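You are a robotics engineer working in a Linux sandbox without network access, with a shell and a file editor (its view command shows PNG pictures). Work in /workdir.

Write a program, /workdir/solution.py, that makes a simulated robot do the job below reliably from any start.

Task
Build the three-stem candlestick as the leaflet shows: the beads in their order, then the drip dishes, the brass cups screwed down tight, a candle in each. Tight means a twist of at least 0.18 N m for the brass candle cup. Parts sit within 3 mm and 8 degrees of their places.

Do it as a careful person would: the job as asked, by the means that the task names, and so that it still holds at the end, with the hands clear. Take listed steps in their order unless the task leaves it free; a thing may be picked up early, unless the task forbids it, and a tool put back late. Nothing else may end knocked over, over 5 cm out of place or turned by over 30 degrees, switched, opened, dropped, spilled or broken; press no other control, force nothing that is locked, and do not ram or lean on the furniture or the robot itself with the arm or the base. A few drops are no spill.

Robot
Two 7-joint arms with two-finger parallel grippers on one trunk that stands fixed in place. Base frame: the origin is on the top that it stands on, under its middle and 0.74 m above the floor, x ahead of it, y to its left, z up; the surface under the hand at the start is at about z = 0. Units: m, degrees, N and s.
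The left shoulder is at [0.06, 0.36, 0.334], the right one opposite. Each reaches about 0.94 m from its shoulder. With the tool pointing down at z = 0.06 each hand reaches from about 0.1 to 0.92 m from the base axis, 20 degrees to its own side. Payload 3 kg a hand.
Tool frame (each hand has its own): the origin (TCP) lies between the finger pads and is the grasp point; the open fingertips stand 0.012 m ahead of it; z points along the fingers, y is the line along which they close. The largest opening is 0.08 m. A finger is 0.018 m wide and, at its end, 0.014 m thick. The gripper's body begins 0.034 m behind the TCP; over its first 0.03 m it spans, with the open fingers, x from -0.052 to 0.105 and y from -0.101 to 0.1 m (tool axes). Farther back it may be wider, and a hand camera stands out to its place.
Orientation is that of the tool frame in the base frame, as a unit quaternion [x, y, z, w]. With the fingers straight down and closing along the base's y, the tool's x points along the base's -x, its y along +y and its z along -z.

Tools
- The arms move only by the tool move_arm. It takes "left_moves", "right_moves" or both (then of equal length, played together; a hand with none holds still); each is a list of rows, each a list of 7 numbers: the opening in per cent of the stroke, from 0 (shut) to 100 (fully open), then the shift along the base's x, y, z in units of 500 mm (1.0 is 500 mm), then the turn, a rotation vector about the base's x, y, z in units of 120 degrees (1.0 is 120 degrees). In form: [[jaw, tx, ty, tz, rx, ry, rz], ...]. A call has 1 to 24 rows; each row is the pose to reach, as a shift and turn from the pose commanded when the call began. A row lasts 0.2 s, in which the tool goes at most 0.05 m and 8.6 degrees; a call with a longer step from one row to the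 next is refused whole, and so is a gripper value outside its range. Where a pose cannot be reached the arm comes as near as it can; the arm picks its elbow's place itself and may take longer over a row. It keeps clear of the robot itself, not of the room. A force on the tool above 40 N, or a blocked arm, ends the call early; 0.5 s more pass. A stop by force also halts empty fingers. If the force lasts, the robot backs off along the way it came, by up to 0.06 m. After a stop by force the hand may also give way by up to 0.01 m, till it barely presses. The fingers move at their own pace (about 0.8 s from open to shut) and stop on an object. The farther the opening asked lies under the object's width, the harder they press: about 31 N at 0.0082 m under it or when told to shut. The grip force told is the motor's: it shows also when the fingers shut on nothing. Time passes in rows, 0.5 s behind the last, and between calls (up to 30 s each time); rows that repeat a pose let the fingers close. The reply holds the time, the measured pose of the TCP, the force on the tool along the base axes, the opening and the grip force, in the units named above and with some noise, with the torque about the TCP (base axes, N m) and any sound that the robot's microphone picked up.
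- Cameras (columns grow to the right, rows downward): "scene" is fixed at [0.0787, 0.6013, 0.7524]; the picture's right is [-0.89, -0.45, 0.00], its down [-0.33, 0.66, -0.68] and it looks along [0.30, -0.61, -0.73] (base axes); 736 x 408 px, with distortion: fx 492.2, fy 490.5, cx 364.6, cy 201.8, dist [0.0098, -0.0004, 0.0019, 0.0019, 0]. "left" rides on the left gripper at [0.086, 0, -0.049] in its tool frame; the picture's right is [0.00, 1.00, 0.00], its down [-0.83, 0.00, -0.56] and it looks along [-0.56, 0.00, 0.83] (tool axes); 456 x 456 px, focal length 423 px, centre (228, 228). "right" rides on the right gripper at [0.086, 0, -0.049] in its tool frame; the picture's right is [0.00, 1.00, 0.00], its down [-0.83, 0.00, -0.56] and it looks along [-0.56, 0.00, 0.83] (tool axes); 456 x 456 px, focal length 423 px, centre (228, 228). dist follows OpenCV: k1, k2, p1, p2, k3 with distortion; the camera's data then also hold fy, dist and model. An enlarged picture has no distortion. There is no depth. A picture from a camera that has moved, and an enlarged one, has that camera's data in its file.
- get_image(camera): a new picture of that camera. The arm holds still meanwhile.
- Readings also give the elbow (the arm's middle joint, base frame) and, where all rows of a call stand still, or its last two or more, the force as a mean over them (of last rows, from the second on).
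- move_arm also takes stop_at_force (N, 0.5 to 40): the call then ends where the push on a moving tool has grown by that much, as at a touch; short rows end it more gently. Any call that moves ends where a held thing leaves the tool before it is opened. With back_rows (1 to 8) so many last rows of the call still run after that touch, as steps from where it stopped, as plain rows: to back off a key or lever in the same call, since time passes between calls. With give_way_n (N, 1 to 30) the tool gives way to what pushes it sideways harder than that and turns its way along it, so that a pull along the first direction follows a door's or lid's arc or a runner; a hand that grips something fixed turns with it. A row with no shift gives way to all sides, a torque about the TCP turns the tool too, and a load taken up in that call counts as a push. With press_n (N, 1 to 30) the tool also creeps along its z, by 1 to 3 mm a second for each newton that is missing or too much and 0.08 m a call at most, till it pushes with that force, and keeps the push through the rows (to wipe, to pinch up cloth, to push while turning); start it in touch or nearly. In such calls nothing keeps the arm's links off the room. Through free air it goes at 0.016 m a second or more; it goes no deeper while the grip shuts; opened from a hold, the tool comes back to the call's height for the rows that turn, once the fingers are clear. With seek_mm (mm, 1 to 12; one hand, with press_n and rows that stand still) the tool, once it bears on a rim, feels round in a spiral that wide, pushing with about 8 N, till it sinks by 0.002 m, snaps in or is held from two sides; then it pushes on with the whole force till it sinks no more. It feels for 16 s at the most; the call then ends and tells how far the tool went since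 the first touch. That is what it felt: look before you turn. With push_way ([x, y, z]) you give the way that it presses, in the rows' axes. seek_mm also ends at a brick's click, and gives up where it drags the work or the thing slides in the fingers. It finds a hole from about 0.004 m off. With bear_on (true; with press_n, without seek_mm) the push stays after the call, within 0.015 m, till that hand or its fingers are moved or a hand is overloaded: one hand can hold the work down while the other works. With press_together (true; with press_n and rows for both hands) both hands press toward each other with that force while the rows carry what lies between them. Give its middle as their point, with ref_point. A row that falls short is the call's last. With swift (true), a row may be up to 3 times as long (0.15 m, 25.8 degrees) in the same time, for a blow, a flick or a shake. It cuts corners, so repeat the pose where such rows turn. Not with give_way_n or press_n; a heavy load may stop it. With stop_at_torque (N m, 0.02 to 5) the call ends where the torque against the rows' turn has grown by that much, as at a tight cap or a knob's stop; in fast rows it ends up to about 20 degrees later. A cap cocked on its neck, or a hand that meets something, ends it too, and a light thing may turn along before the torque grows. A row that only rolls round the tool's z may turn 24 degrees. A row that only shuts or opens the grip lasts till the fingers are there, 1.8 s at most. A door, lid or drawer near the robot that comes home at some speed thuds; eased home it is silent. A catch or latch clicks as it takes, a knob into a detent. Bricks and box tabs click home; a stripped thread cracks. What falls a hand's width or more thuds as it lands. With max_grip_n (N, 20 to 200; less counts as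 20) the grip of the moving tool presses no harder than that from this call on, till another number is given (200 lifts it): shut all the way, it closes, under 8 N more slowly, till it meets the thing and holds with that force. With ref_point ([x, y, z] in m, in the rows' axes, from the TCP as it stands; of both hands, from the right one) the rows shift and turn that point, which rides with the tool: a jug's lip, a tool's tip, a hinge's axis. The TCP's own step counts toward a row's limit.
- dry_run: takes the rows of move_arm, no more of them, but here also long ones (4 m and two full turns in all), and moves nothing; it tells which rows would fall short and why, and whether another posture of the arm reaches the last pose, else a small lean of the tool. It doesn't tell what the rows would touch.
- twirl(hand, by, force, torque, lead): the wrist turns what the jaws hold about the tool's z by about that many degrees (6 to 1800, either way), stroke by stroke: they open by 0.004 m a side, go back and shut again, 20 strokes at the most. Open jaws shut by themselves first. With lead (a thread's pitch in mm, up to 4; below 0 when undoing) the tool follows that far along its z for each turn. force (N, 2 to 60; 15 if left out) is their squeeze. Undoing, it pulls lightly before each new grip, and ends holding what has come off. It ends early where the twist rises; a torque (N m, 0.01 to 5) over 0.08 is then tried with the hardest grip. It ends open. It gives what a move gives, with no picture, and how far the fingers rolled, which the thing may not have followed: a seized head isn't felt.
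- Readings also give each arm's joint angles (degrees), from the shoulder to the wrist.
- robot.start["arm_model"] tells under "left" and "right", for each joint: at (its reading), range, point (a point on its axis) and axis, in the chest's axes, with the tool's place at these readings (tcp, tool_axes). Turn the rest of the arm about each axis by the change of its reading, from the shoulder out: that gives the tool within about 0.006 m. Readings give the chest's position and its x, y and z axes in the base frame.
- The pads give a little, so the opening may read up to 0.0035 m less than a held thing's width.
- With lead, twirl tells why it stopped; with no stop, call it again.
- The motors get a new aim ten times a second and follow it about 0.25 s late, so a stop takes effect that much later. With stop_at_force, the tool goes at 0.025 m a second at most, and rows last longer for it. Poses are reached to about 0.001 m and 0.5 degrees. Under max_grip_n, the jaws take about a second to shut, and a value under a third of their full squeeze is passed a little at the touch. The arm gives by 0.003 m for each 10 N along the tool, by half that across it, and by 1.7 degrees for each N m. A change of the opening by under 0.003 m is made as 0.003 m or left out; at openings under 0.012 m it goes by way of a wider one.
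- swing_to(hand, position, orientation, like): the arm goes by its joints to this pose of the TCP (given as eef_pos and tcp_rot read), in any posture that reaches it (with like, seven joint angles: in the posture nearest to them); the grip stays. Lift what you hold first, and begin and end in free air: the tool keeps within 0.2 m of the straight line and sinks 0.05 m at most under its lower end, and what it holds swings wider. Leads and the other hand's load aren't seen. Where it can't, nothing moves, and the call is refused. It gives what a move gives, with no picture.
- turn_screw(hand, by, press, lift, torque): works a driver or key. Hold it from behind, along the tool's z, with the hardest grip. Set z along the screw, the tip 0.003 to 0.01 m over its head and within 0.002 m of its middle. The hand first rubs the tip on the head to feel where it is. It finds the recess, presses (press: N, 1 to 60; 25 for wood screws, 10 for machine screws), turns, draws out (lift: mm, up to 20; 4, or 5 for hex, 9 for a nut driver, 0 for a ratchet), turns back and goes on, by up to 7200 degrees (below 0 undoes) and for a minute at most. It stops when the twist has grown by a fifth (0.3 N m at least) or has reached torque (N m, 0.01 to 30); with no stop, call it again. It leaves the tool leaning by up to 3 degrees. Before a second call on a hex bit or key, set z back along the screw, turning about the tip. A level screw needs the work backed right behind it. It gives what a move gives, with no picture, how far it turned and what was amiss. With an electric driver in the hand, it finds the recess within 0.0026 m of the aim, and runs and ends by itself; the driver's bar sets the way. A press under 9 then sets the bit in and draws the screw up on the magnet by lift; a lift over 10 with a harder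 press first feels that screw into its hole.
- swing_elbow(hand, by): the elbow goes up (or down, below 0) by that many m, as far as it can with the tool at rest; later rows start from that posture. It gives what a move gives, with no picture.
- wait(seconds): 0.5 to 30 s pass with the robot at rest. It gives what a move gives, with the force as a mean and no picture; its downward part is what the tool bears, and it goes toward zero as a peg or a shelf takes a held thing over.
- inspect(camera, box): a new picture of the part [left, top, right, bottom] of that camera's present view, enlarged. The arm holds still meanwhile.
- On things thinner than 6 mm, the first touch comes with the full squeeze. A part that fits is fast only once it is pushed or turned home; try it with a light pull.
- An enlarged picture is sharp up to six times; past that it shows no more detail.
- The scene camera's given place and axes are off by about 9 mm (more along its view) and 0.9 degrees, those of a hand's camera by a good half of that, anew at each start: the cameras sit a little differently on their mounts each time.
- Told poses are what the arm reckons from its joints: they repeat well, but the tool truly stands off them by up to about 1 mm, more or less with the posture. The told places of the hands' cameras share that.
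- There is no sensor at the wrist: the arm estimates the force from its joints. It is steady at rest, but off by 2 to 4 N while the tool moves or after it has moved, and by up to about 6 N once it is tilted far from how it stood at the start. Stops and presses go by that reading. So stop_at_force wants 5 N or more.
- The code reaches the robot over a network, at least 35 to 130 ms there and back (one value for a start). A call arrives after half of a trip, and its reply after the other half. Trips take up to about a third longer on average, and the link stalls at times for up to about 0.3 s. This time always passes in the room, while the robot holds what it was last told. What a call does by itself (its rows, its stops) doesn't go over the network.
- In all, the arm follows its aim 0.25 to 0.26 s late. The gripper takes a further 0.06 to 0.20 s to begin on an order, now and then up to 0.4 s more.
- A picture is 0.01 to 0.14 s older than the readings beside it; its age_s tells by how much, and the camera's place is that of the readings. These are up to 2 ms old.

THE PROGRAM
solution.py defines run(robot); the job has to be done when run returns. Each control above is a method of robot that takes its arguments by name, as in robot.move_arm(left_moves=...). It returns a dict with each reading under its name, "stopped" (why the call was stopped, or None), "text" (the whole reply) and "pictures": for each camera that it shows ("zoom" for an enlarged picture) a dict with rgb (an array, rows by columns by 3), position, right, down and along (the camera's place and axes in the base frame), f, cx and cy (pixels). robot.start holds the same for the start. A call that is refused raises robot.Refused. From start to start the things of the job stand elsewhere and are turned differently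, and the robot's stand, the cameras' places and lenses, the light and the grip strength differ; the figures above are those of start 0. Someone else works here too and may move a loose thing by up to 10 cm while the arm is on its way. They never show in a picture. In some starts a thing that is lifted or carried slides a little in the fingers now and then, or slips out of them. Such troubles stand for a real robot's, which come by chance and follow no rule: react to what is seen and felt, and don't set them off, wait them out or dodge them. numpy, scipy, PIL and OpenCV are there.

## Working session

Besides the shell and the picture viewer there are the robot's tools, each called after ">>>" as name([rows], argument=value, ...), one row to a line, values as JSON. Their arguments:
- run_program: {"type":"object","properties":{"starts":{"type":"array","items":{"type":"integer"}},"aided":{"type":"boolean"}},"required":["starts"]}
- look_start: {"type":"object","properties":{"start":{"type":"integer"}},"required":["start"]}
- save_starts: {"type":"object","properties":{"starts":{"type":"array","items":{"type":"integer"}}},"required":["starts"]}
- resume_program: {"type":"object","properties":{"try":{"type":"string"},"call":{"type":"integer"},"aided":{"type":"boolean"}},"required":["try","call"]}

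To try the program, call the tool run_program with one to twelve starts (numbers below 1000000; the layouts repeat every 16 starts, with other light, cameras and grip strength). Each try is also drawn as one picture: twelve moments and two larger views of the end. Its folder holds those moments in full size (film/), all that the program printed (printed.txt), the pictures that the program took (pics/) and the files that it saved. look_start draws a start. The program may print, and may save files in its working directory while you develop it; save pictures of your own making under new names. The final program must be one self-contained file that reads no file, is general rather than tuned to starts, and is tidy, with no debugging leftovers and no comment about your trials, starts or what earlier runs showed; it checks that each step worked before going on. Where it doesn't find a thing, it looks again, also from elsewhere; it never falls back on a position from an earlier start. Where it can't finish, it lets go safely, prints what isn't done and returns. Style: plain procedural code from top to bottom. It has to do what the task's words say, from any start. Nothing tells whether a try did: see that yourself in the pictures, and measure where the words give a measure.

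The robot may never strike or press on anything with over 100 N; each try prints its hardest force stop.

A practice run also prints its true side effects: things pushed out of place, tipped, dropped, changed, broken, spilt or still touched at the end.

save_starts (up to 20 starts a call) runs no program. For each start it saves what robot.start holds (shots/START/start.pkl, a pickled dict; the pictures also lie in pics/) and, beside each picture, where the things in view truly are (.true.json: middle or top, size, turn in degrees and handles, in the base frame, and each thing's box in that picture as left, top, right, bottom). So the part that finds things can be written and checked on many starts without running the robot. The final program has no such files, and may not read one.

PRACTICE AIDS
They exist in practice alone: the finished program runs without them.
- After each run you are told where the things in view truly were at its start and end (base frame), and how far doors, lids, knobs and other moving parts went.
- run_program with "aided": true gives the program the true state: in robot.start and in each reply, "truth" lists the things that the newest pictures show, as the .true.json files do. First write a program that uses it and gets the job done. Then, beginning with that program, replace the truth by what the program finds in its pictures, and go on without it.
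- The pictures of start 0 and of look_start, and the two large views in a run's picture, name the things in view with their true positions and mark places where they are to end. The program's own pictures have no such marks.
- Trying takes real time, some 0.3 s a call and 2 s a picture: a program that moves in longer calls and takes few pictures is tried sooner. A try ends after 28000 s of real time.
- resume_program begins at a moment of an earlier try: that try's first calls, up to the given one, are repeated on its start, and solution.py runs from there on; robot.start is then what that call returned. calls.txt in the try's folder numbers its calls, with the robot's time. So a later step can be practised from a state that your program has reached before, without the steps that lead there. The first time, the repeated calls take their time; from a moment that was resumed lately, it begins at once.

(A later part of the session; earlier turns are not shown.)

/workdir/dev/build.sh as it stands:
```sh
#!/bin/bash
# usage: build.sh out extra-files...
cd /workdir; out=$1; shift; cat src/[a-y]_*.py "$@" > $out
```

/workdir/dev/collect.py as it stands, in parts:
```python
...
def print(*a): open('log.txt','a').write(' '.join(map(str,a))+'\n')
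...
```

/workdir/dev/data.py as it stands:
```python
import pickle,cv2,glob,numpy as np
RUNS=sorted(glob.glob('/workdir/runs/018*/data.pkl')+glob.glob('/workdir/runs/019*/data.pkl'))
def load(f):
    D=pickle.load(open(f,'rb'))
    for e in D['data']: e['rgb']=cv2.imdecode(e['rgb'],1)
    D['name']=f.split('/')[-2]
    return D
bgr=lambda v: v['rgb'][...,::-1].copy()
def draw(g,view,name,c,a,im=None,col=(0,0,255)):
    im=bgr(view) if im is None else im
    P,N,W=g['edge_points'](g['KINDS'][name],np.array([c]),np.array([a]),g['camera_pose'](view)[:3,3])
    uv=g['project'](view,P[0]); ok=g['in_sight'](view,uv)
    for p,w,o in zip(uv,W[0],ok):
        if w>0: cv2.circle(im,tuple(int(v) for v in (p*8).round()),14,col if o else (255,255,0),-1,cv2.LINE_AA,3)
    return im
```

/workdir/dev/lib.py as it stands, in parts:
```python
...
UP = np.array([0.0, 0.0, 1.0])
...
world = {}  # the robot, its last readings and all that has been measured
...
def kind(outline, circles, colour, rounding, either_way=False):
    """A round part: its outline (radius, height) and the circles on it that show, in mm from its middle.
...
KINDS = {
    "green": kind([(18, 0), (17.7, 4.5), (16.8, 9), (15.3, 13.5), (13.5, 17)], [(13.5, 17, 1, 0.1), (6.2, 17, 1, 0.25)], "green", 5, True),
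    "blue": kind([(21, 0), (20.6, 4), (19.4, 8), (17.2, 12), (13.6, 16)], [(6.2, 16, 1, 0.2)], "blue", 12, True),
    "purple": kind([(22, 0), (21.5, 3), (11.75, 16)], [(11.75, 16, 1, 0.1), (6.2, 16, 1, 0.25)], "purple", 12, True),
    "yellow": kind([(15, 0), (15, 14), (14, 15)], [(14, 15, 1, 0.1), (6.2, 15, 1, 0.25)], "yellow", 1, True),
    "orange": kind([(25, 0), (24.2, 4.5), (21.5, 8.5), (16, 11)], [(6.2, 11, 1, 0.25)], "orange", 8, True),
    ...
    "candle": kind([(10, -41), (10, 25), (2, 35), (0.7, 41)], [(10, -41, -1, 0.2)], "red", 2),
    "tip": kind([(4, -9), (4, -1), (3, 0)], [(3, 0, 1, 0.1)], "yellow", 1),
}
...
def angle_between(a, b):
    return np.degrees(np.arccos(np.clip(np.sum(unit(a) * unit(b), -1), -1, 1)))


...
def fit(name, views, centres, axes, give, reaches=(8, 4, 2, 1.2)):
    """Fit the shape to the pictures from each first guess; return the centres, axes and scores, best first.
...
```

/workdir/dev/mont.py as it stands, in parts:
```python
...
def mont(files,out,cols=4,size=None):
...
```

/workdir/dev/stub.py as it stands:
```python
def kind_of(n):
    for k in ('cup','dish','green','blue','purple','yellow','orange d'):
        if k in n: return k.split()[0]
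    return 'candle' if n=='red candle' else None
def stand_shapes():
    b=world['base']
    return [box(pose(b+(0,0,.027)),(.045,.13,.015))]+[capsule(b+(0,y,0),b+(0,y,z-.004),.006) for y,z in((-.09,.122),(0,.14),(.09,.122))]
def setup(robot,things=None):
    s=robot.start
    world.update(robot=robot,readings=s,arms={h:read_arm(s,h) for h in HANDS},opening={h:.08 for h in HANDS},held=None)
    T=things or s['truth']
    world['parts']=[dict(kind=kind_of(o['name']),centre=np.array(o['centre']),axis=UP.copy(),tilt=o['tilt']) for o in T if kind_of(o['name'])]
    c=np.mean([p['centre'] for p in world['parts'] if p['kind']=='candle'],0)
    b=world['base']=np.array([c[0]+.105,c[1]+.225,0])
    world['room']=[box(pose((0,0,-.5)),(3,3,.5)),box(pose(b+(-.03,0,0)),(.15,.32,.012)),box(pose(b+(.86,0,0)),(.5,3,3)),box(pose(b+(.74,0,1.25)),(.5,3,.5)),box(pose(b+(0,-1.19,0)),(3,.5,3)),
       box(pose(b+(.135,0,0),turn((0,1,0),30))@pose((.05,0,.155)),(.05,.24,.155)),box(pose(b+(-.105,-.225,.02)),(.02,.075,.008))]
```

```bash
cd /workdir && cat dev/collect.py dev/mont.py dev/trace.py dev/fake.py dev/exp.py dev/exp3.py dev/t2.py; nproc; free -g; ls runs; cat shots/0/pics/*right.true.json | head -c 2500
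```

```text
import pickle,time
DATA=[]
def print(*a): open('log.txt','a').write(' '.join(map(str,a))+'\n')
def keep(v,**kw):
    if v is not None: DATA.append(dict(v,rgb=cv2.imencode('.png',v['rgb'])[1],q=posture(v['hand']),**kw))
def run(robot):
    setup(robot); b=world['base']; world['mount error']={h:np.eye(4) for h in HANDS}
    tips=[b+(0,y,z) for y,z in((-.09,.122),(0,.14),(.09,.122))]
    todo=list(world['parts'])
    try:
      for h,s in (('left',1),('right',-1)):
        take_turn(h)
        for t in ((.38,-.04,0),(.4,-.25*s,0),(.15,-.17*s,0),(.15,.17*s,0),(.4,.25*s,0))[::1 if s==1 else 2]:
            v=look_at(h,np.array(t),.53,from_above); keep(v,tag='survey'); print('survey',h,t,v and v['told'][:3,2:].T.round(2).tolist(),world['readings']['t'])
        views=[]
        for d in (.3,.26,.3,.26,.34):
            v=look_at(h,tips[1]-(0,0,.02),d,unlike(views))
            if v is None: print('no cal view'); continue
            views.append(v); keep(v,tag='cal'); print('cal',h,v['told'][:3,2:].T.round(2).tolist(),world['readings']['t'])
            for i,t in enumerate(tips): keep(close_up(v,t,.02),tag='tip',tip=i,view=len(views))
        mine=sorted([p for p in todo if p['centre'][1]*s<0 or s<0],key=lambda p:p['centre'][1])
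        for p in mine:
            views=[]
            for k in range(3):
                v=look_at(h,p['centre'],.21,unlike(views))
                if v is None: print('no view',h,p); break
                views.append(v); keep(v,tag='near',kind=p['kind'],centre=p['centre'],tilt=p['tilt'])
                keep(close_up(v,p['centre'],.055 if p['kind']=='candle' else .042),tag='part',kind=p['kind'],centre=p['centre'],tilt=p['tilt'])
            print(h,p['kind'],p['centre'],[np.round(v['told'][:3,2],2).tolist() for v in views],world['readings']['t'])
            if len(views)>1: todo=[o for o in todo if o is not p]
    finally:
      pickle.dump(dict(data=DATA,truth=robot.start['truth'],base=b),open('data.pkl','wb'))
import sys,cv2,numpy as np,os
def mont(files,out,cols=4,size=None):
    ims=[]
    for f in files:
        im=cv2.imread(f) if isinstance(f,str) else f
        if size: 
            s=size/max(im.shape[:2]); im=cv2.resize(im,None,fx=s,fy=s,interpolation=cv2.INTER_AREA)
        if isinstance(f,str): cv2.putText(im,os.path.basename(f)[:-4],(3,14),0,0.5,(0,255,255),1)
        ims.append(im)
    H=max(i.shape[0] for i in ims); W=max(i.shape[1] for i in ims)
    rows=(len(ims)+cols-1)//cols
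    o=np.zeros((rows*H,min(cols,len(ims))*W,3),np.uint8)
    for k,im in enumerate(ims): o[k//cols*H:k//cols*H+im.shape[0],k%cols*W:k%cols*W+im.shape[1]]=im
    cv2.imwrite(out,o)
if __name__=='__main__':
    mont(sys.argv[4:],sys.argv[1],int(sys.argv[2]),int(sys.argv[3]) or None)
_call=call
def call(control,**a):
    if control!='swing_to': return _call(control,**a)
    h=a['hand']; q0=np.degrees(posture(h)); t0=world['readings']['t']
    try: r=_call(control,**a)
    except Exception as e:
        print('   swing REFUSED',h,q0.round(),np.round(a['like']),e); raise
    d=np.degrees(posture(h))-a['like']; exp=.75+np.abs(q0-a['like']).max()/42
    if TRACE or np.abs(d).max()>10 or r['t']-t0>exp+1: print('   swing',h,q0.round(),np.round(a['like']),'off',d.round(),'dt',round(r['t']-t0,1),'expected',round(exp,1),r['stopped'])
    return r
TRACE=False
import pickle,json
class Fake:
    class Refused(Exception): pass
    def __init__(s,i):
        s.start=pickle.load(open(f'/workdir/shots/{i}/start.pkl','rb'))
        s.start['truth']=json.load(open(f'/workdir/shots/{i}/pics/000_scene.true.json'))['things']
import pickle
def say(tag,r):
    h=world['hand']; print(f"{tag}: t={r['t']:.1f} pos={np.round(np.array(r[h+'_eef_pos'])*1000,1)} F={r[h+'_wrist_force']} M={r[h+'_wrist_torque']} w={r[h+'_grip_width']} gf={r[h+'_grip_force']} stopped={r['stopped']}")
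    if VERB: print('    ',[l for l in r['text'].split('\n') if not l.startswith(('left_','right_','chest','t:'))])
VERB=True
def scene_zoom(c,half=.09):
    p=world['robot'].start['pictures']['scene'] if 'scene' in world['robot'].start.get('pictures',{}) else call('get_image',camera='scene')['pictures']['scene']
    d=np.array(c)-p['position']; z=d@p['along']; u=p['cx']+p['f']*(d@p['right'])/z; v=p['cy']+p['f']*(d@p['down'])/z; s=half*p['f']/z
    call('inspect',camera='scene',box=[int(u-s),int(v-s),int(u+s),int(v+s)])
def best_pose(hands,P,yaws,without=(),opening=.06,lean=0):
    best=(np.inf,)
    for h in hands:
        T=np.array([pose(P,tool_rotation(y,lean)) for y in yaws]); sh=obstacles(h,without)
        q,c=postures_for(h,T,sh); g=tool_clearance(T,gripper_balls(opening),sh); c=np.where(g>0.001,c-10*g,np.inf)
        i=c.argmin()
        if c[i]<best[0]: best=(c[i],h,T[i],q[i])
    return best[1:]
def hover(h,T,q,d):
    qh=inverse(h,backed(T,d)[None],[q])[0][0]; assert travel(h,qh),'no route'
def pick(h,part,dz,w,force=25):
    world['hand']=h
    _,T,q=best_pose([h],part['centre']+(0,0,dz),range(-180,180,15),[part],w+.016)
    set_jaws(h,w+.016); hover(h,T,q,.06); call('get_image',camera=h)
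    slide(h,T,.015); say('down',world['readings'])
    set_jaws(h,0,max_grip_n=force); say('grip',world['readings']); call('get_image',camera=h)
    world['held']=dict(hand=h,part=part,grip=np.linalg.inv(T)@pose(part['centre']))
    slide(h,backed(T,.06)); say('lift',world['readings']); call('get_image',camera=h)
def over(h,part,P,dz,yaws):
    stems=stand_shapes
    _,T,q=best_pose([h],np.array(P)+(0,0,dz),yaws,[part]+[p for p in world['parts'] if p.get('on')],.03)
    qh=q; assert travel(h,qh); slide(h,T); say('over',world['readings']); call('get_image',camera=h); return T
def let_go(h,part,w,P):
    set_jaws(h,w+.012); world['held']=None; say('open',world['readings']); part['centre']=np.array(P); part['on']=True
    slide(h,backed(tool_pose(h),.07)); call('get_image',camera=h); scene_zoom(world['base']+(0,0,.1),.13)
def find(kind,xy): return min((p for p in world['parts'] if p['kind']==kind),key=lambda p:np.hypot(*(p['centre'][:2]-xy)))
def run(robot):
    setup(robot); b=world['base']; tip=b+(0,.09,.122); h='right'; take_turn(h); z=.032
    for kind,xy,dz in (('green',(.485,.258),.005),('blue',(.483,-.131),.003),('dish',(.236,0),.006)):
        part=find(kind,xy); H=KINDS[kind]['height']; w=2*KINDS[kind]['radius']
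        pick(h,part,dz,w)
        T=over(h,part,tip,H/2+dz+.012,(45,60,30,135,-45))
        z+=H; zt=max(z-H/2+dz+.001,tip[2]-.029)
        slide(h,pose(np.r_[tip[:2],zt],T[:3,:3]),.005,stop_at_force=8); say('thread',world['readings']); call('get_image',camera=h)
        let_go(h,part,w,np.r_[tip[:2],z-H/2])
    part=find('cup',(.314,.356)); pick(h,part,.010,.028)
    T=over(h,part,tip,.027+.012,(45,60,30,135,-45))
    slide(h,shifted(T,(0,0,-.03)),.003,stop_at_force=6); say('touch',world['readings']); call('get_image',camera=h); scene_zoom(tip,.06)
    r=call('wait',seconds=1); say('wait',r)
    for i in range(3):
        r=call('twirl',hand=h,by=720,force=15,torque=.25,lead=1.25); say('twirl',r); print(r[h+'_joint angles']); call('get_image',camera=h); scene_zoom(tip,.06)
def scene_zoom(*a): pass
def truth(names):
    r=call('get_image',camera=world['hand']); print('   ',[(o['name'][:9],o['centre'],o['yaw'],o['tilt']) for o in r.get('truth',[]) if any(n in o['name'] for n in names) and np.hypot(*(np.array(o['centre'][:2])-world['base'][:2]))<.12])
def run(robot):
    global VERB
    setup(robot); b=world['base']; tip=b+(0,0,.14); h='right'; take_turn(h); z=.042; VERB=False
    for kind,xy,dz in (('purple',(.385,.178),.003),('yellow',(.415,-.313),.003),('orange',(.374,.31),.003),('dish',(.236,0),.006)):
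        part=find(kind,xy); H=KINDS[kind]['height']; w=2*KINDS[kind]['radius']
        pick(h,part,dz,w)
        T=over(h,part,tip,H/2+dz+.025,(45,60,30,135,-45))
        z+=H; zt=max(z-H/2+dz+.001,tip[2]-.029)
        slide(h,pose(np.r_[tip[:2],zt],T[:3,:3]),.005,stop_at_force=8); say('thread',world['readings']); call('get_image',camera=h)
        let_go(h,part,w,np.r_[tip[:2],z-H/2]); truth([kind,'base'])
    part=find('cup',(.314,.356)); pick(h,part,.010,.028)
    T=over(h,part,tip,.027+.012,(60,30,0,-45))
    slide(h,shifted(T,(0,0,-.03)),.003,stop_at_force=6); say('touch',world['readings']); truth(['cup','base'])
    r=call('twirl',hand=h,by=1300,force=15,torque=.25,lead=1.25); say('twirl',r); truth(['cup','base'])
    r=call('twirl',hand=h,by=400,force=15,torque=.25,lead=1.25); say('twirl',r); print(r['text'][-200:]); truth(['cup','base'])
    set_jaws(h,0,max_grip_n=200); say('grip',world['readings']); T0=tool_pose(h)
    for a in range(2,30,2):
        move(h,np.array([T0@pose(rotation=turn(UP,a))]*3)); r=world['readings']
        print(a,r[h+'_wrist_torque'],r[h+'_wrist_force'],r['stopped']); truth(['cup','base'])
        if r[h+'_wrist_torque'][2]>.55: break
    set_jaws(h,.045); say('open',world['readings']); slide(h,backed(tool_pose(h),.07)); world['held']=None; part['centre']=b+(0,0,.149); part['on']=True
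    h='left'; take_turn(h); VERB=True
    part=find('candle',(.28,-.175)); pick(h,part,.015,.02); slide(h,backed(tool_pose(h),.03))
    T=over(h,part,b+(0,0,.166),.056+.012,(45,60,30,135,-45))
    slide(h,shifted(T,(0,0,-.045)),.003,stop_at_force=6); say('touch',world['readings']); truth(['candle'])
    slide(h,shifted(T,(0,0,-.045)),.003,stop_at_force=12); say('touch2',world['readings']); truth(['candle'])
    let_go(h,part,.02,b+(0,0,.19)); truth(['candle'])
from data import *
exec(open('dev/lib.py').read())
world['mount error']={h:np.eye(4) for h in HANDS}
W=900
def xy(c):
    l=np.log(c.astype(float)+8); return np.stack([l[...,0]-l[...,1],l[...,2]-l[...,1]],-1)
col=dict(green=(0,200,0),blue=(255,60,0),purple=(200,0,200),yellow=(0,255,255),orange=(0,140,255),dish=(255,255,255),cup=(0,130,160),candle=(0,0,255),board=(90,90,160),table=(150,190,150),rack=(255,200,100),base=(120,120,120),paper=(255,150,255))
pl=[np.zeros((W,W,3),np.uint8) for _ in range(2)]
rng=np.random.default_rng(0)
for f in RUNS:
    D=load(f); d=D['data']; b=D['base']; S=[]
    def samp(e,k,c,r,n):
        P=np.array(c)+np.c_[rng.uniform(-r,r,(n,2)),np.zeros(n)]; uv=project(e,P).round().astype(int); uv=uv[(uv>0).all(1)&(uv[:,0]<456)&(uv[:,1]<350)]
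        im=cv2.GaussianBlur(e['rgb'],(0,0),1); S.append((k,e['hand'],im[uv[:,1],uv[:,0]]))
    for e in d:
        if e['tag']=='part': samp(e,e['kind'],e['centre'],.004 if e['kind']=='candle' else .011,40)
        if e['tag'] in('survey','cal'):
            samp(e,'board',b+(-.06,0,.012),.006,10); samp(e,'board',b+(.06,-.05,.012),.006,10); samp(e,'table',b+(-.27,-.03,0),.02,10); samp(e,'table',b+(.05,-.4,0),.02,10);samp(e,'table',b+(.05,.4,0),.02,10)
            samp(e,'rack',b+(-.105,-.158,.03),.002,8); samp(e,'base',b+(0,.045,.042),.02,10)
    ref={h:np.median(xy(np.vstack([c for k,g,c in S if k=='board' and g==h])),0) for h in HANDS}; print(D['name'],{h:r.round(2).tolist() for h,r in ref.items()})
    for k,h,c in S:
        for i in range(2):
            p=xy(c)-i*(ref[h]-(.22,-.22)); u=((p[:,0]+1)*300).astype(int).clip(0,W-1); v=((1-p[:,1])*280).astype(int).clip(0,W-1); pl[i][v,u]=col[k]
for p in pl:
    for t in np.arange(-2,2.1,.5):
        cv2.line(p,(int((t+1)*300),0),(int((t+1)*300),W),(50,50,50)); cv2.line(p,(0,int((1-t)*280)),(W,int((1-t)*280)),(50,50,50))
        cv2.putText(p,f'{t}',(int((t+1)*300),12),0,.4,(255,255,255)); cv2.putText(p,f'{t}',(0,int((1-t)*280)),0,.4,(255,255,255))
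    for i,k in enumerate(col): cv2.putText(p,k,(780,30+16*i),0,.5,col[k])
cv2.imwrite('view/a.png',np.hstack(pl))
2
               total        used        free      shared  buff/cache   available
Mem:               3           0           3           0           0           3
Swap:              0           0           0
002_start1
003_start0
004_start0
005_start13
006_start2
007_start2
008_start2
009_start15
010_start15
011_start13
011_start15
012_start2
013_start2
014_start2
015_start2
016_start2
017_start2
018_start13
019_start18
019_start21
019_start23
019_start24
019_start26
019_start27
019_start30
{"time_s": 0.0, "things": [{"name": "green barrel bead", "centre": [0.434, 0.318, 0.029], "size": [0.036, 0.036, 0.034], "yaw": -92.0, "tilt": 0, "foot_top_z": [0.012, 0.046]}, {"name": "blue round bead", "centre": [0.467, 0.07, 0.028], "size": [0.042, 0.042, 0.032], "yaw": 14.0, "tilt": 0, "foot_top_z": [0.012, 0.044]}, {"name": "drip dish", "centre": [0.275, 0.049, 0.02], "size": [0.054, 0.054, 0.016], "yaw": 88.0, "tilt": 0, "foot_top_z": [0.012, 0.028]}, {"name": "purple spindle bead", "centre": [0.361, 0.172, 0.028], "size": [0.044, 0.044, 0.032], "yaw": 43.0, "tilt": 0, "foot_top_z": [0.012, 0.044]}, {"name": "yellow drum bead", "centre": [0.367, -0.29, 0.027], "size": [0.03, 0.03, 0.03], "yaw": -1.0, "tilt": 0, "foot_top_z": [0.012, 0.042]}, {"name": "orange disc bead", "centre": [0.368, 0.26, 0.023], "size": [0.05, 0.05, 0.022], "yaw": -157.0, "tilt": 0, "foot_top_z": [0.012, 0.034]}, {"name": "drip dish", "centre": [0.196, 0.159, 0.012], "size": [0.054, 0.054, 0.016], "yaw": -102.0, "tilt": 19, "foot_top_z": [-0.006, 0.031]}, {"name": "green barrel bead", "centre": [0.472, -0.106, 0.029], "size": [0.036, 0.036, 0.034], "yaw": -157.0, "tilt": 0, "foot_top_z": [0.012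, 0.046]}, {"name": "blue round bead", "centre": [0.489, 0.162, 0.028], "size": [0.042, 0.042, 0.032], "yaw": 164.0, "tilt": 0, "foot_top_z": [0.012, 0.044]}, {"name": "drip dish", "centre": [0.246, -0.119, 0.02], "size": [0.054, 0.054, 0.016], "yaw": -80.0, "tilt": 0, "foot_top_z": [0.012, 0.028]}, {"name": "red candle", "centre": [0.28, -0.175, 0.053], "size": [0.02, 0.02, 0.082], "yaw": -90.0, "tilt": 0, "foot_top_z": [0.012, 0.094]}, {"name": "red candle", "centre": [0.28, -0.225, 0.053], "size": [0.02, 0.02, 0.082], "yaw": -90.0, "tilt": 0, "foot_top_z": [0.012, 0.094]}, {"name": "red candle", "centre": [0.28, -0.275, 0.053], "size": [0.02, 0.02, 0.082], "yaw": -90.0, "tilt": 0, "foot_top_z": [0.012, 0.094]}, {"name": "brass candle cup", "centre": [0.293, 0.155, 0.026], "size": [0.028, 0.028, 0.034], "yaw": 0.0, "tilt": 90, "foot_top_z": [0.012, 0.04]}, {"name": "brass candle cup", "centre": [0.278, 0.204, 0.026], "size": [0.028, 0.028, 0.034], "yaw": -4.0, "tilt": 90, "foot_top_z": [0.012, 0.04]}, {"name": "brass candle cup", "centre": [0.189, 0.288, 0.014], "size": [0.028, 0.028, 0.034], "yaw": 58.0, "tilt": 90, "foot_top_z": [0.0, 0.028]}]}
```

View /workdir/start0/pics/000_scene.png

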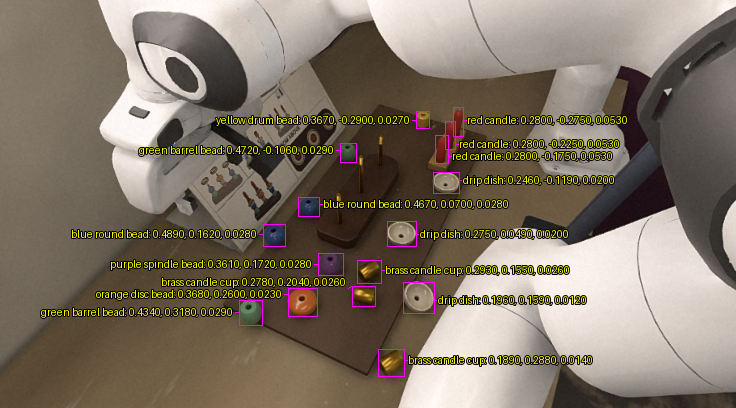

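```bash
cd /workdir && cat > dev/v1.py <<'E'
from data import *
from mont import mont
ims=[]
for f in RUNS[::2]:
    D=load(f)
    T=[e for e in D['data'] if e['tag']=='tip']
    ims+=[bgr(e) for e in T[::4]][:7]
mont(ims,'view/a.png',7,228)
E
cd /workdir && python dev/v1.py
```

```text
(no output)
```

View /workdir/view/a.png

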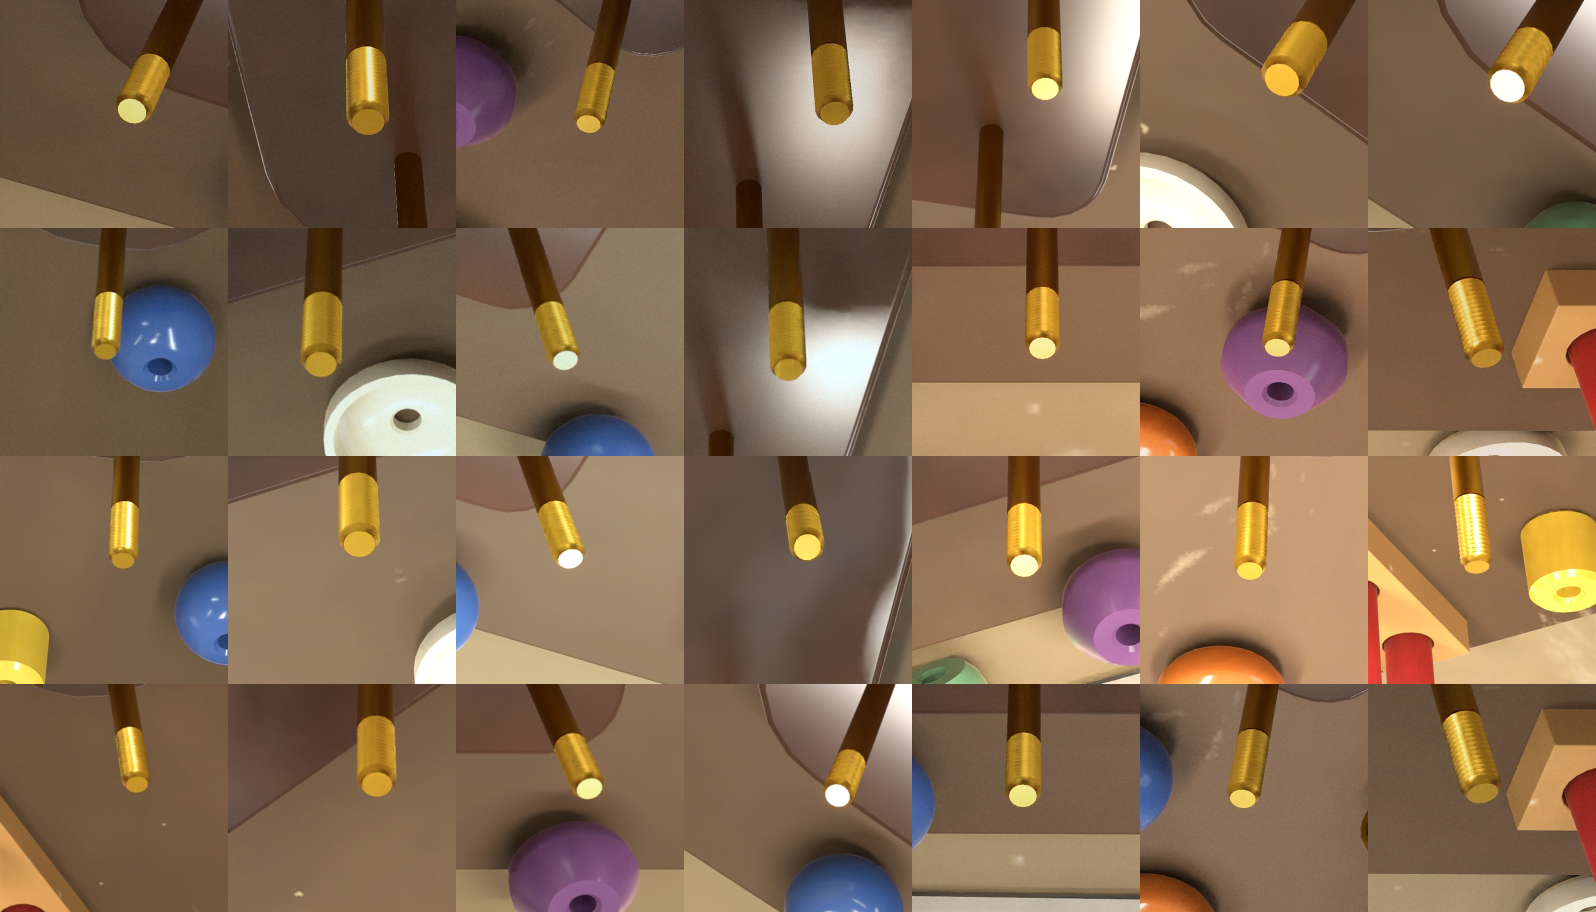

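```bash
cd /workdir && cat > dev/t4.py <<'E'
from data import *
from mont import mont
import time
exec(open('dev/lib.py').read())
np.set_printoptions(precision=2,suppress=True,linewidth=200)
cal=pickle.load(open('dev/cal.pkl','rb'))
DS=[load(f) for f in RUNS[:5]]
for L,r,top,ch in [(16,4,3,1),(17,4,3,1),(18,4,3,1),(19,4,3,1),(20,4,3,1),(21,4,3,1),(22,4,3,1)]:
    KINDS['tip']=kind([(r,-L),(r,-ch),(top,0)],[(top,0,1,.1)],'yellow',1)
    S=[[],[],[]]
    for D in DS:
        b=D['base']; world['mount error']=cal[D['name']]
        tips=np.array([b+(0,y,z) for y,z in((-.09,.122),(0,.14),(.09,.122))])
        for e in D['data']:
            if e['tag']=='tip':
                c,a,s=fit('tip',[e],tips[e['tip']],UP,(.002,.002,1e-5,1e-4),(1.,.6)); S[e['tip']].append(s[0])
    print(L,r,top,ch,[np.mean(s).round(3) for s in S])
E
dev/build.sh dev/lib.py dev/stub.py; python dev/t4.py
```

```text
16 4 3 1 [np.float64(0.594), np.float64(0.586), np.float64(0.584)]
17 4 3 1 [np.float64(0.605), np.float64(0.591), np.float64(0.593)]
18 4 3 1 [np.float64(0.634), np.float64(0.616), np.float64(0.619)]
19 4 3 1 [np.float64(0.678), np.float64(0.667), np.float64(0.669)]
20 4 3 1 [np.float64(0.685), np.float64(0.675), np.float64(0.683)]
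21 4 3 1 [np.float64(0.658), np.float64(0.647), np.float64(0.648)]
22 4 3 1 [np.float64(0.635), np.float64(0.63), np.float64(0.621)]
```

```bash
cd /workdir && sed -i 's/"tip": kind(\[(4, -9), (4, -1), (3, 0)\]/"tip": kind([(4, -19.7), (4, -1), (3, 0)]/' src/b_kinds.py && dev/build.sh dev/lib.py dev/stub.py; python dev/t3.py
```

```text
018_start13 left 15 [-6.78 -0.08  7.63  0.08  0.32 -0.03 -1.18 -0.03 -0.13] rms 0.14 max 0.36 minscore 0.65 0.12
018_start13 right 15 [-4.13  4.09 -0.82 -0.4   0.05 -0.07  0.34 -0.28 -0.1 ] rms 0.12 max 0.35 minscore 0.6 0.12
019_start18 left 15 [ 3.38 -2.19 -6.5  -0.13  0.12 -0.52  0.25 -1.48  0.15] rms 0.18 max 0.46 minscore 0.56 0.12
019_start18 right 15 [ 3.14 -4.13 -0.62  0.24 -0.42  0.17  0.07 -0.25 -0.1 ] rms 0.18 max 0.43 minscore 0.52 0.12
019_start21 left 15 [ 4.02 -0.7  -1.97  0.49 -0.26 -0.23 -0.56  1.39 -0.17] rms 0.21 max 0.5 minscore 0.62 0.1
019_start21 right 15 [-0.78 -0.78 -5.01  0.18 -0.42 -0.05 -1.18  0.07  0.02] rms 0.17 max 0.44 minscore 0.63 0.1
019_start23 left 15 [-2.64 -2.08  3.47  0.2   0.47  0.11 -1.19  0.55 -0.07] rms 0.08 max 0.2 minscore 0.64 0.12
019_start23 right 15 [-3.92 -7.44 -2.18 -0.16  0.62  0.22  0.36 -0.24  0.05] rms 0.13 max 0.38 minscore 0.65 0.11
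019_start24 left 15 [-2.74  4.82  0.76  0.08  0.21  0.07  0.85 -1.43 -0.33] rms 0.15 max 0.44 minscore 0.61 0.12
019_start24 right 15 [-0.05  2.27  1.29  0.21  0.41  0.08 -0.15  0.72  0.24] rms 0.16 max 0.43 minscore 0.65 0.12
019_start26 left 15 [  6.9   -1.93 -11.23   0.33   0.01  -0.29  -0.53  -1.55  -0.29] rms 0.13 max 0.29 minscore 0.57 0.12
019_start26 right 15 [ 1.61  1.01  2.11 -0.04 -0.27  0.56  0.14  0.35 -0.05] rms 0.13 max 0.29 minscore 0.38 0.12
019_start27 left 15 [ -3.78   2.21 -11.33  -0.11  -0.52  -0.17  -0.17   0.03   0.22] rms 0.1 max 0.2 minscore 0.52 0.12
019_start27 right 15 [ 1.5   2.95  4.48  0.25 -0.06 -0.34  0.57  0.93  0.11] rms 0.13 max 0.25 minscore 0.64 0.12
019_start30 left 15 [ 0.79  3.66 -2.3   0.32  0.29 -0.09  1.42  0.84  0.11] rms 0.12 max 0.29 minscore 0.62 0.12
019_start30 right 15 [ 0.74  1.17 -1.57  0.33 -0.04 -0.02 -0.4  -1.18 -0.05] rms 0.17 max 0.41 minscore 0.65 0.13
```

```bash
cd /workdir && cat >> dev/data.py <<'E'
def groups(D):
    G={}
    for e in D['data']:
        if e['tag']=='part': G.setdefault((e['hand'],tuple(e['centre'])),[]).append(e)
    return list(G.values())
def sphere(n):
    i=np.arange(n)+.5; z=1-2*i/n; a=i*2.399963; return np.c_[np.sqrt(1-z*z)*np.cos(a),np.sqrt(1-z*z)*np.sin(a),z]
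E
cat > dev/t5.py <<'E'
from data import *
from mont import mont
import time,sys
exec(open('dev/lib.py').read())
np.set_printoptions(precision=2,suppress=True,linewidth=200)
cal=pickle.load(open('dev/cal.pkl','rb'))
rng=np.random.default_rng(0); out=[]
for f in RUNS:
    D=load(f); world['mount error']=cal[D['name']]
    for G in groups(D):
        e=G[0]; k=e['kind']
        A=sphere(120); A=A[A[:,2]>0] if KINDS[k]['either way'] else A
        t=time.time()
        c,a,s=fit(k,G,e['centre']+rng.normal(0,.002,3),A,(.02,.02,.02,3)); t=time.time()-t
        tilt=angle_between(a[0],UP); tl=min(tilt,180-tilt) if KINDS[k]['either way'] else tilt
        far=np.flatnonzero((np.abs(a@a[0]) if KINDS[k]['either way'] else a@a[0])<.94)
        err=(c[0]-e['centre'])*1000
        print(D['name'][4:],e['hand'][0],k,len(G),'true tilt',e['tilt'],'fit',round(tl,1),'err',err,'score',round(s[0],2),'next',round(s[far[0]],2) if len(far) else None,round(t,1),'<<<<' if abs(tl-e['tilt'])>5 or np.abs(err).max()>2.5 else '')
        out.append(dict(run=D['name'],hand=e['hand'],kind=k,true=e['centre'],tilt=e['tilt'],c=c[0],a=a[0],s=s[0]))
pickle.dump(out,open('dev/fits.pkl','wb'))
E
python dev/t5.py > view/t5.txt; cat view/t5.txt | sort -k3,3 | cut -c1-130
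```

```text
start13 l blue 3 true tilt 0 fit 5.4 err [-1.24  0.2  -1.3 ] score 0.31 next 0.29 0.5 <<<<
start13 r blue 3 true tilt 0 fit 7.2 err [-0.16 -0.06 -1.72] score 0.33 next 0.25 0.5 <<<<
start18 l blue 3 true tilt 0 fit 5.9 err [ 0.01 -0.99 -2.44] score 0.27 next 0.19 0.6 <<<<
start18 r blue 3 true tilt 115 fit 65.7 err [ 1.35 -0.22 -1.85] score 0.13 next 0.11 0.5 <<<<
start21 l blue 3 true tilt 0 fit 6.8 err [-0.58  1.42 -1.18] score 0.34 next 0.3 0.6 <<<<
start21 r blue 3 true tilt 0 fit 6.0 err [-1.72  0.34 -2.72] score 0.23 next 0.14 0.6 <<<<
start23 l blue 3 true tilt 0 fit 6.1 err [-0.89  0.78 -0.95] score 0.33 next 0.25 0.6 <<<<
start23 r blue 3 true tilt 0 fit 5.0 err [-0.08 -0.02 -1.55] score 0.29 next 0.21 0.6 <<<<
start24 l blue 3 true tilt 0 fit 2.1 err [ 1.05 -0.8  -1.14] score 0.38 next 0.31 0.6 
start24 l blue 3 true tilt 0 fit 8.4 err [ 0.67 -1.08 -1.96] score 0.3 next 0.24 0.6 <<<<
start26 l blue 3 true tilt 82 fit 72.8 err [-0.   -2.26 -2.36] score 0.13 next 0.07 0.6 <<<<
start26 r blue 3 true tilt 0 fit 5.7 err [ 0.04  0.35 -2.33] score 0.29 next 0.21 0.6 <<<<
start27 l blue 3 true tilt 0 fit 4.7 err [-0.21  0.21 -1.9 ] score 0.33 next 0.25 0.6 
start27 r blue 3 true tilt 0 fit 1.8 err [ 0.34  0.56 -0.78] score 0.36 next 0.31 0.5 
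start30 l blue 3 true tilt 0 fit 7.1 err [ 1.46  0.64 -2.  ] score 0.37 next 0.31 0.6 <<<<
start30 r blue 3 true tilt 0 fit 5.0 err [-0.65 -0.92 -1.92] score 0.35 next 0.24 0.5 
start13 l candle 3 true tilt 0 fit 179.1 err [-0.99 -0.02 -8.96] score 0.33 next 0.27 0.6 <<<<
start13 l candle 3 true tilt 0 fit 179.3 err [-1.48  0.16 -8.27] score 0.32 next 0.3 0.6 <<<<
start13 l candle 3 true tilt 0 fit 179.3 err [-1.78  0.14 -8.53] score 0.33 next 0.28 0.6 <<<<
start18 l candle 3 true tilt 0 fit 179.6 err [ 0.15 -1.04 -9.47] score 0.28 next 0.25 0.6 <<<<
start18 l candle 3 true tilt 0 fit 179.8 err [  0.39  -0.91 -10.13] score 0.32 next 0.26 0.7 <<<<
start18 l candle 3 true tilt 0 fit 179.8 err [ 0.36 -1.2  -9.75] score 0.3 next 0.24 0.6 <<<<
start21 l candle 3 true tilt 0 fit 179.1 err [-0.78  1.32 -9.28] score 0.24 next 0.17 0.6 <<<<
start21 l candle 3 true tilt 0 fit 179.3 err [-0.75  1.36 -9.38] score 0.25 next 0.19 0.6 <<<<
start21 l candle 3 true tilt 0 fit 179.5 err [-0.7   1.36 -9.21] score 0.27 next 0.2 0.6 <<<<
start23 l candle 3 true tilt 0 fit 179.0 err [-0.49  0.46 -8.21] score 0.29 next 0.23 0.7 <<<<
start23 l candle 3 true tilt 0 fit 179.2 err [-1.06  0.47 -8.  ] score 0.29 next 0.25 0.7 <<<<
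start23 l candle 3 true tilt 0 fit 179.6 err [-0.81  0.79 -8.79] score 0.29 next 0.24 0.6 <<<<
start24 l candle 3 true tilt 0 fit 177.6 err [ 1.21 -1.88 -8.62] score 0.24 next 0.23 0.6 <<<<
start24 l candle 3 true tilt 0 fit 178.1 err [ 0.46 -1.84 -9.14] score 0.21 next 0.15 0.7 <<<<
start24 l candle 3 true tilt 0 fit 178.9 err [ 0.5  -1.79 -9.35] score 0.18 next 0.11 0.6 <<<<
start26 l candle 3 true tilt 0 fit 0.3 err [-0.85 -1.6  14.41] score 0.27 next 0.27 0.5 <<<<
start26 l candle 3 true tilt 0 fit 178.8 err [-0.53 -1.62 -9.22] score 0.28 next 0.27 0.6 <<<<
start26 l candle 3 true tilt 0 fit 179.8 err [-0.63 -1.71 -8.78] score 0.29 next 0.23 0.6 <<<<
start27 l candle 3 true tilt 0 fit 11.0 err [ 1.93 -0.91  6.51] score 0.45 next 0.44 0.6 <<<<
start27 l candle 3 true tilt 0 fit 179.5 err [  0.53  -0.28 -10.01] score 0.28 next 0.22 0.6 <<<<
start27 l candle 3 true tilt 0 fit 179.5 err [ 0.21 -0.14 -9.73] score 0.27 next 0.21 0.6 <<<<
start30 l candle 3 true tilt 0 fit 179.3 err [ 1.31  1.   -9.87] score 0.3 next 0.22 0.7 <<<<
start30 l candle 3 true tilt 0 fit 179.6 err [ 1.54  1.18 -9.62] score 0.32 next 0.25 0.6 <<<<
start30 l candle 3 true tilt 0 fit 179.9 err [ 1.41  0.86 -9.72] score 0.31 next 0.25 0.7 <<<<
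start13 r cup 3 true tilt 90 fit 88.8 err [-0.56 -0.63 -1.63] score 0.22 next 0.21 0.7 
start13 r cup 3 true tilt 90 fit 89.0 err [  6.56 -11.2   48.83] score 0.48 next 0.45 0.8 <<<<
start13 r cup 3 true tilt 90 fit 93.3 err [-0.18 -0.69 -0.99] score 0.29 next 0.25 0.8 
start18 r cup 3 true tilt 0 fit 7.1 err [-1.72  0.16 -2.11] score 0.42 next 0.24 0.8 <<<<
start18 r cup 3 true tilt 90 fit 88.9 err [ 0.07 -0.28  0.46] score 0.25 next 0.24 0.7 
start18 r cup 3 true tilt 90 fit 89.7 err [-0.15  0.05 -0.46] score 0.25 next 0.24 0.7 
start21 r cup 3 true tilt 0 fit 8.3 err [-3.08 -1.48 -2.89] score 0.47 next 0.3 0.8 <<<<
start21 r cup 3 true tilt 90 fit 89.0 err [-1.77 -0.31  0.44] score 0.23 next 0.2 0.8 
start21 r cup 3 true tilt 90 fit 91.7 err [-1.82  0.02 -1.49] score 0.26 next 0.23 0.7 
start23 l cup 3 true tilt 90 fit 90.5 err [-0.91  0.66  0.36] score 0.31 next 0.31 0.7 
start23 r cup 3 true tilt 90 fit 89.9 err [-0.73  0.34 -0.5 ] score 0.25 next 0.23 0.8 
start23 r cup 3 true tilt 90 fit 90.8 err [-0.45 -0.1  -0.54] score 0.28 next 0.26 0.8 
start24 r cup 3 true tilt 90 fit 89.2 err [-0.38  0.27 -0.95] score 0.33 next 0.31 0.7 
start26 l cup 3 true tilt 90 fit 91.6 err [-0.89 -1.79 -0.6 ] score 0.38 next 0.34 0.7 
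start26 r cup 3 true tilt 90 fit 89.3 err [ 0.08 -0.05 -0.2 ] score 0.23 next 0.21 0.8 
start26 r cup 3 true tilt 90 fit 89.7 err [ 0.35  0.54 -1.56] score 0.28 next 0.28 0.8 
start27 r cup 3 true tilt 90 fit 90.0 err [ 0.55  0.76 -0.27] score 0.36 next 0.27 0.7 
start27 r cup 3 true tilt 90 fit 90.8 err [ 0.24  0.84 -0.74] score 0.32 next 0.26 0.7 
start27 r cup 3 true tilt 90 fit 90.9 err [-0.01  0.   -0.28] score 0.23 next 0.22 0.8 
start30 r cup 3 true tilt 90 fit 89.4 err [-0.19 -1.3  -0.14] score 0.24 next 0.2 0.7 
start30 r cup 3 true tilt 90 fit 90.9 err [-0.31 -1.01 -0.71] score 0.35 next 0.24 0.9 
start30 r cup 3 true tilt 90 fit 91.4 err [-0.28 -1.4  -0.69] score 0.35 next 0.25 0.7 
start13 l dish 3 true tilt 0 fit 0.4 err [-1.39 -0.07 -0.29] score 0.86 next None 0.5 
start13 r dish 3 true tilt 0 fit 0.1 err [ 0.34 -0.25  0.11] score 0.81 next None 0.5 
start13 r dish 3 true tilt 34 fit 33.8 err [-0.08 -0.53 -0.43] score 0.53 next 0.17 0.5 
start18 l dish 3 true tilt 0 fit 0.2 err [ 0.24 -1.49 -0.99] score 0.8 next None 0.8 
start18 r dish 3 true tilt 0 fit 0.1 err [ 0.24 -0.05 -0.39] score 0.7 next None 0.6 
start18 r dish 3 true tilt 0 fit 0.1 err [ 0.29 -0.21 -0.37] score 0.69 next None 0.6 
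start21 l dish 3 true tilt 0 fit 0.3 err [-0.56  1.4  -0.06] score 0.78 next None 0.6 
start21 l dish 3 true tilt 0 fit 0.3 err [-1.05  1.19 -0.1 ] score 0.8 next None 0.7 
start21 r dish 3 true tilt 33 fit 32.5 err [-1.69 -0.41 -0.74] score 0.56 next 0.19 0.7 
start23 l dish 3 true tilt 27 fit 27.5 err [-1.29  0.5  -0.25] score 0.62 next 0.16 0.6 
start23 r dish 3 true tilt 0 fit 0.1 err [-0.46 -0.38 -0.2 ] score 0.75 next None 0.7 
start23 r dish 3 true tilt 0 fit 0.5 err [-0.21 -0.45  0.14] score 0.79 next None 0.7 
start24 l dish 3 true tilt 0 fit 0.1 err [ 0.56 -1.45 -0.45] score 0.68 next None 0.6 
start24 l dish 3 true tilt 0 fit 0.1 err [ 0.57 -1.45 -0.62] score 0.64 next None 0.6 
start24 l dish 3 true tilt 14 fit 16.5 err [-0.15 -0.99  0.25] score 0.49 next None 0.6 
start26 l dish 3 true tilt 0 fit 0.1 err [-0.56 -1.69 -0.42] score 0.79 next None 0.6 
start26 l dish 3 true tilt 0 fit 0.2 err [-0.7  -1.79 -0.1 ] score 0.78 next None 0.6 
start26 r dish 3 true tilt 0 fit 0.4 err [ 0.12  0.19 -0.83] score 0.81 next None 0.6 
start27 l dish 3 true tilt 0 fit 0.2 err [-0.17 -0.38 -0.61] score 0.8 next None 0.6 
start27 l dish 3 true tilt 0 fit 0.7 err [ 0.09 -0.42 -0.66] score 0.63 next None 0.6 
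start27 r dish 3 true tilt 37 fit 39.2 err [-0.26  0.32  1.27] score 0.5 next 0.21 0.6 
start30 l dish 3 true tilt 0 fit 0.1 err [ 1.5   0.77 -0.85] score 0.82 next None 0.6 
start30 l dish 3 true tilt 29 fit 31.5 err [ 0.97  0.74 -0.05] score 0.72 next 0.36 0.6 
start30 r dish 3 true tilt 0 fit 0.2 err [-0.24 -0.95 -0.08] score 0.78 next None 0.7 
start13 l green 3 true tilt 0 fit 0.5 err [-1.41  0.18 -0.12] score 0.55 next 0.18 0.6 
start13 r green 3 true tilt 0 fit 1.3 err [ 0.24 -0.27 -0.34] score 0.55 next 0.13 0.6 
start18 l green 3 true tilt 90 fit 89.6 err [ 0.61 -1.08 -1.07] score 0.46 next 0.14 0.7 
start18 r green 3 true tilt 0 fit 0.6 err [ 0.01 -0.21 -0.58] score 0.47 next 0.14 0.6 
start21 l green 3 true tilt 0 fit 0.7 err [-0.4   1.43 -0.29] score 0.51 next 0.15 0.7 
start21 r green 3 true tilt 0 fit 0.8 err [-1.97  0.22 -0.86] score 0.5 next 0.12 0.7 
start23 r green 3 true tilt 0 fit 0.4 err [-0.18 -0.01 -0.33] score 0.54 next 0.11 0.7 
start23 r green 3 true tilt 0 fit 1.4 err [ 0.01  0.21 -0.29] score 0.57 next 0.14 0.6 
start24 l green 3 true tilt 74 fit 74.8 err [ 0.93 -1.1  -0.87] score 0.35 next 0.1 0.7 
start24 r green 3 true tilt 0 fit 1.7 err [-0.27  0.68 -0.19] score 0.54 next 0.11 0.7 
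start26 l green 3 true tilt 0 fit 0.8 err [-0.83 -1.52 -0.59] score 0.49 next 0.1 0.6 
start26 r green 3 true tilt 0 fit 0.6 err [ 0.2   0.47 -1.04] score 0.53 next 0.15 0.7 
start27 l green 3 true tilt 0 fit 0.5 err [ 0.16  0.3  -0.89] score 0.53 next 0.13 0.6 
start27 r green 3 true tilt 0 fit 1.2 err [ 0.28  0.46 -0.4 ] score 0.52 next 0.15 0.6 
start30 l green 3 true tilt 0 fit 0.4 err [ 1.47  0.94 -1.07] score 0.51 next 0.17 0.7 
start30 r green 3 true tilt 180 fit 1.2 err [-0.27 -0.89 -0.55] score 0.38 next 0.05 0.6 <<<<
start13 r orange 3 true tilt 0 fit 0.3 err [ 0.25 -0.36  0.12] score 0.5 next None 0.5 
start18 r orange 3 true tilt 0 fit 0.3 err [ 0.13 -0.41 -0.12] score 0.47 next None 0.5 
start21 r orange 3 true tilt 0 fit 0.5 err [-1.55 -0.16 -0.73] score 0.42 next None 0.6 
start24 r orange 3 true tilt 0 fit 0.9 err [-0.18  0.66 -0.09] score 0.41 next None 0.6 
start26 r orange 3 true tilt 0 fit 0.7 err [ 0.26  0.15 -0.7 ] score 0.47 next None 0.6 
start27 r orange 3 true tilt 0 fit 0.4 err [ 0.48  0.44 -0.07] score 0.47 next None 0.6 
start30 r orange 3 true tilt 0 fit 0.5 err [-0.15 -1.12 -0.22] score 0.46 next 0.05 0.5 
start13 r purple 3 true tilt 0 fit 0.8 err [ 0.02 -0.36  0.78] score 0.52 next 0.12 0.5 
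start18 r purple 3 true tilt 0 fit 0.4 err [0.03 0.   0.31] score 0.46 next 0.12 0.6 
start21 r purple 3 true tilt 0 fit 0.9 err [-1.29  0.16 -0.26] score 0.46 next 0.15 0.7 
start23 r purple 3 true tilt 51 fit 55.4 err [-1.28  0.14  0.52] score 0.39 next 0.15 0.6 
start24 l purple 3 true tilt 0 fit 1.5 err [-0.04 -0.96 -0.1 ] score 0.38 next 0.16 0.7 
start26 r purple 3 true tilt 0 fit 2.1 err [-0.3   0.39 -0.4 ] score 0.52 next 0.14 0.6 
start27 r purple 3 true tilt 0 fit 2.2 err [-0.02  0.63 -0.06] score 0.47 next 0.2 0.6 
start30 r purple 3 true tilt 0 fit 2.1 err [-1.16 -0.78  0.25] score 0.53 next 0.14 0.7 
start13 l yellow 3 true tilt 90 fit 89.0 err [-0.86  0.16 -0.55] score 0.63 next 0.22 0.7 
start18 l yellow 3 true tilt 0 fit 1.4 err [ 0.33 -1.22 -1.11] score 0.66 next 0.1 0.6 
start21 l yellow 3 true tilt 90 fit 89.3 err [-0.14  0.92 -0.76] score 0.48 next 0.14 0.7 
start23 l yellow 3 true tilt 0 fit 0.7 err [-0.76  0.65  0.05] score 0.65 next 0.07 0.7 
start24 l yellow 3 true tilt 0 fit 1.8 err [ 0.91 -1.11 -0.88] score 0.55 next 0.14 0.6 
start26 l yellow 3 true tilt 0 fit 1.4 err [-0.59 -1.75 -0.2 ] score 0.64 next 0.11 0.6 
start27 l yellow 3 true tilt 0 fit 1.4 err [ 0.3  -0.08 -0.92] score 0.62 next 0.07 0.6 
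start30 l yellow 3 true tilt 90 fit 89.3 err [ 1.2   0.38 -0.8 ] score 0.45 next 0.11 0.7 
```

```bash
cd /workdir && cat > dev/v2.py <<'E'
from data import *
from mont import mont
import sys
exec(open('dev/lib.py').read())
cal=pickle.load(open('dev/cal.pkl','rb')); F=pickle.load(open('dev/fits.pkl','rb'))
k=sys.argv[1]; sel=eval(sys.argv[2]); ims=[]; n=0
for f in RUNS:
    D=load(f); world['mount error']=cal[D['name']]
    for G in groups(D):
        e=G[0]
        if e['kind']!=k: continue
        r=[o for o in F if o['run']==D['name'] and o['hand']==e['hand'] and np.allclose(o['true'],e['centre'])][0]
        if n in sel:
            for v in G:
                im=draw(globals(),v,k,r['c'],r['a']) if len(sys.argv)<6 else bgr(v); cv2.putText(im,f"{n} {D['name'][4:]} {e['tilt']}",(3,14),0,.5,(255,255,255)); ims.append(im)
        n+=1
mont(ims,'view/a.png',int(sys.argv[3]),int(sys.argv[4]))
E
python dev/v2.py cup "[0,1,2,3,4,6,9,13]" 6 300
```

```text
(no output)
```

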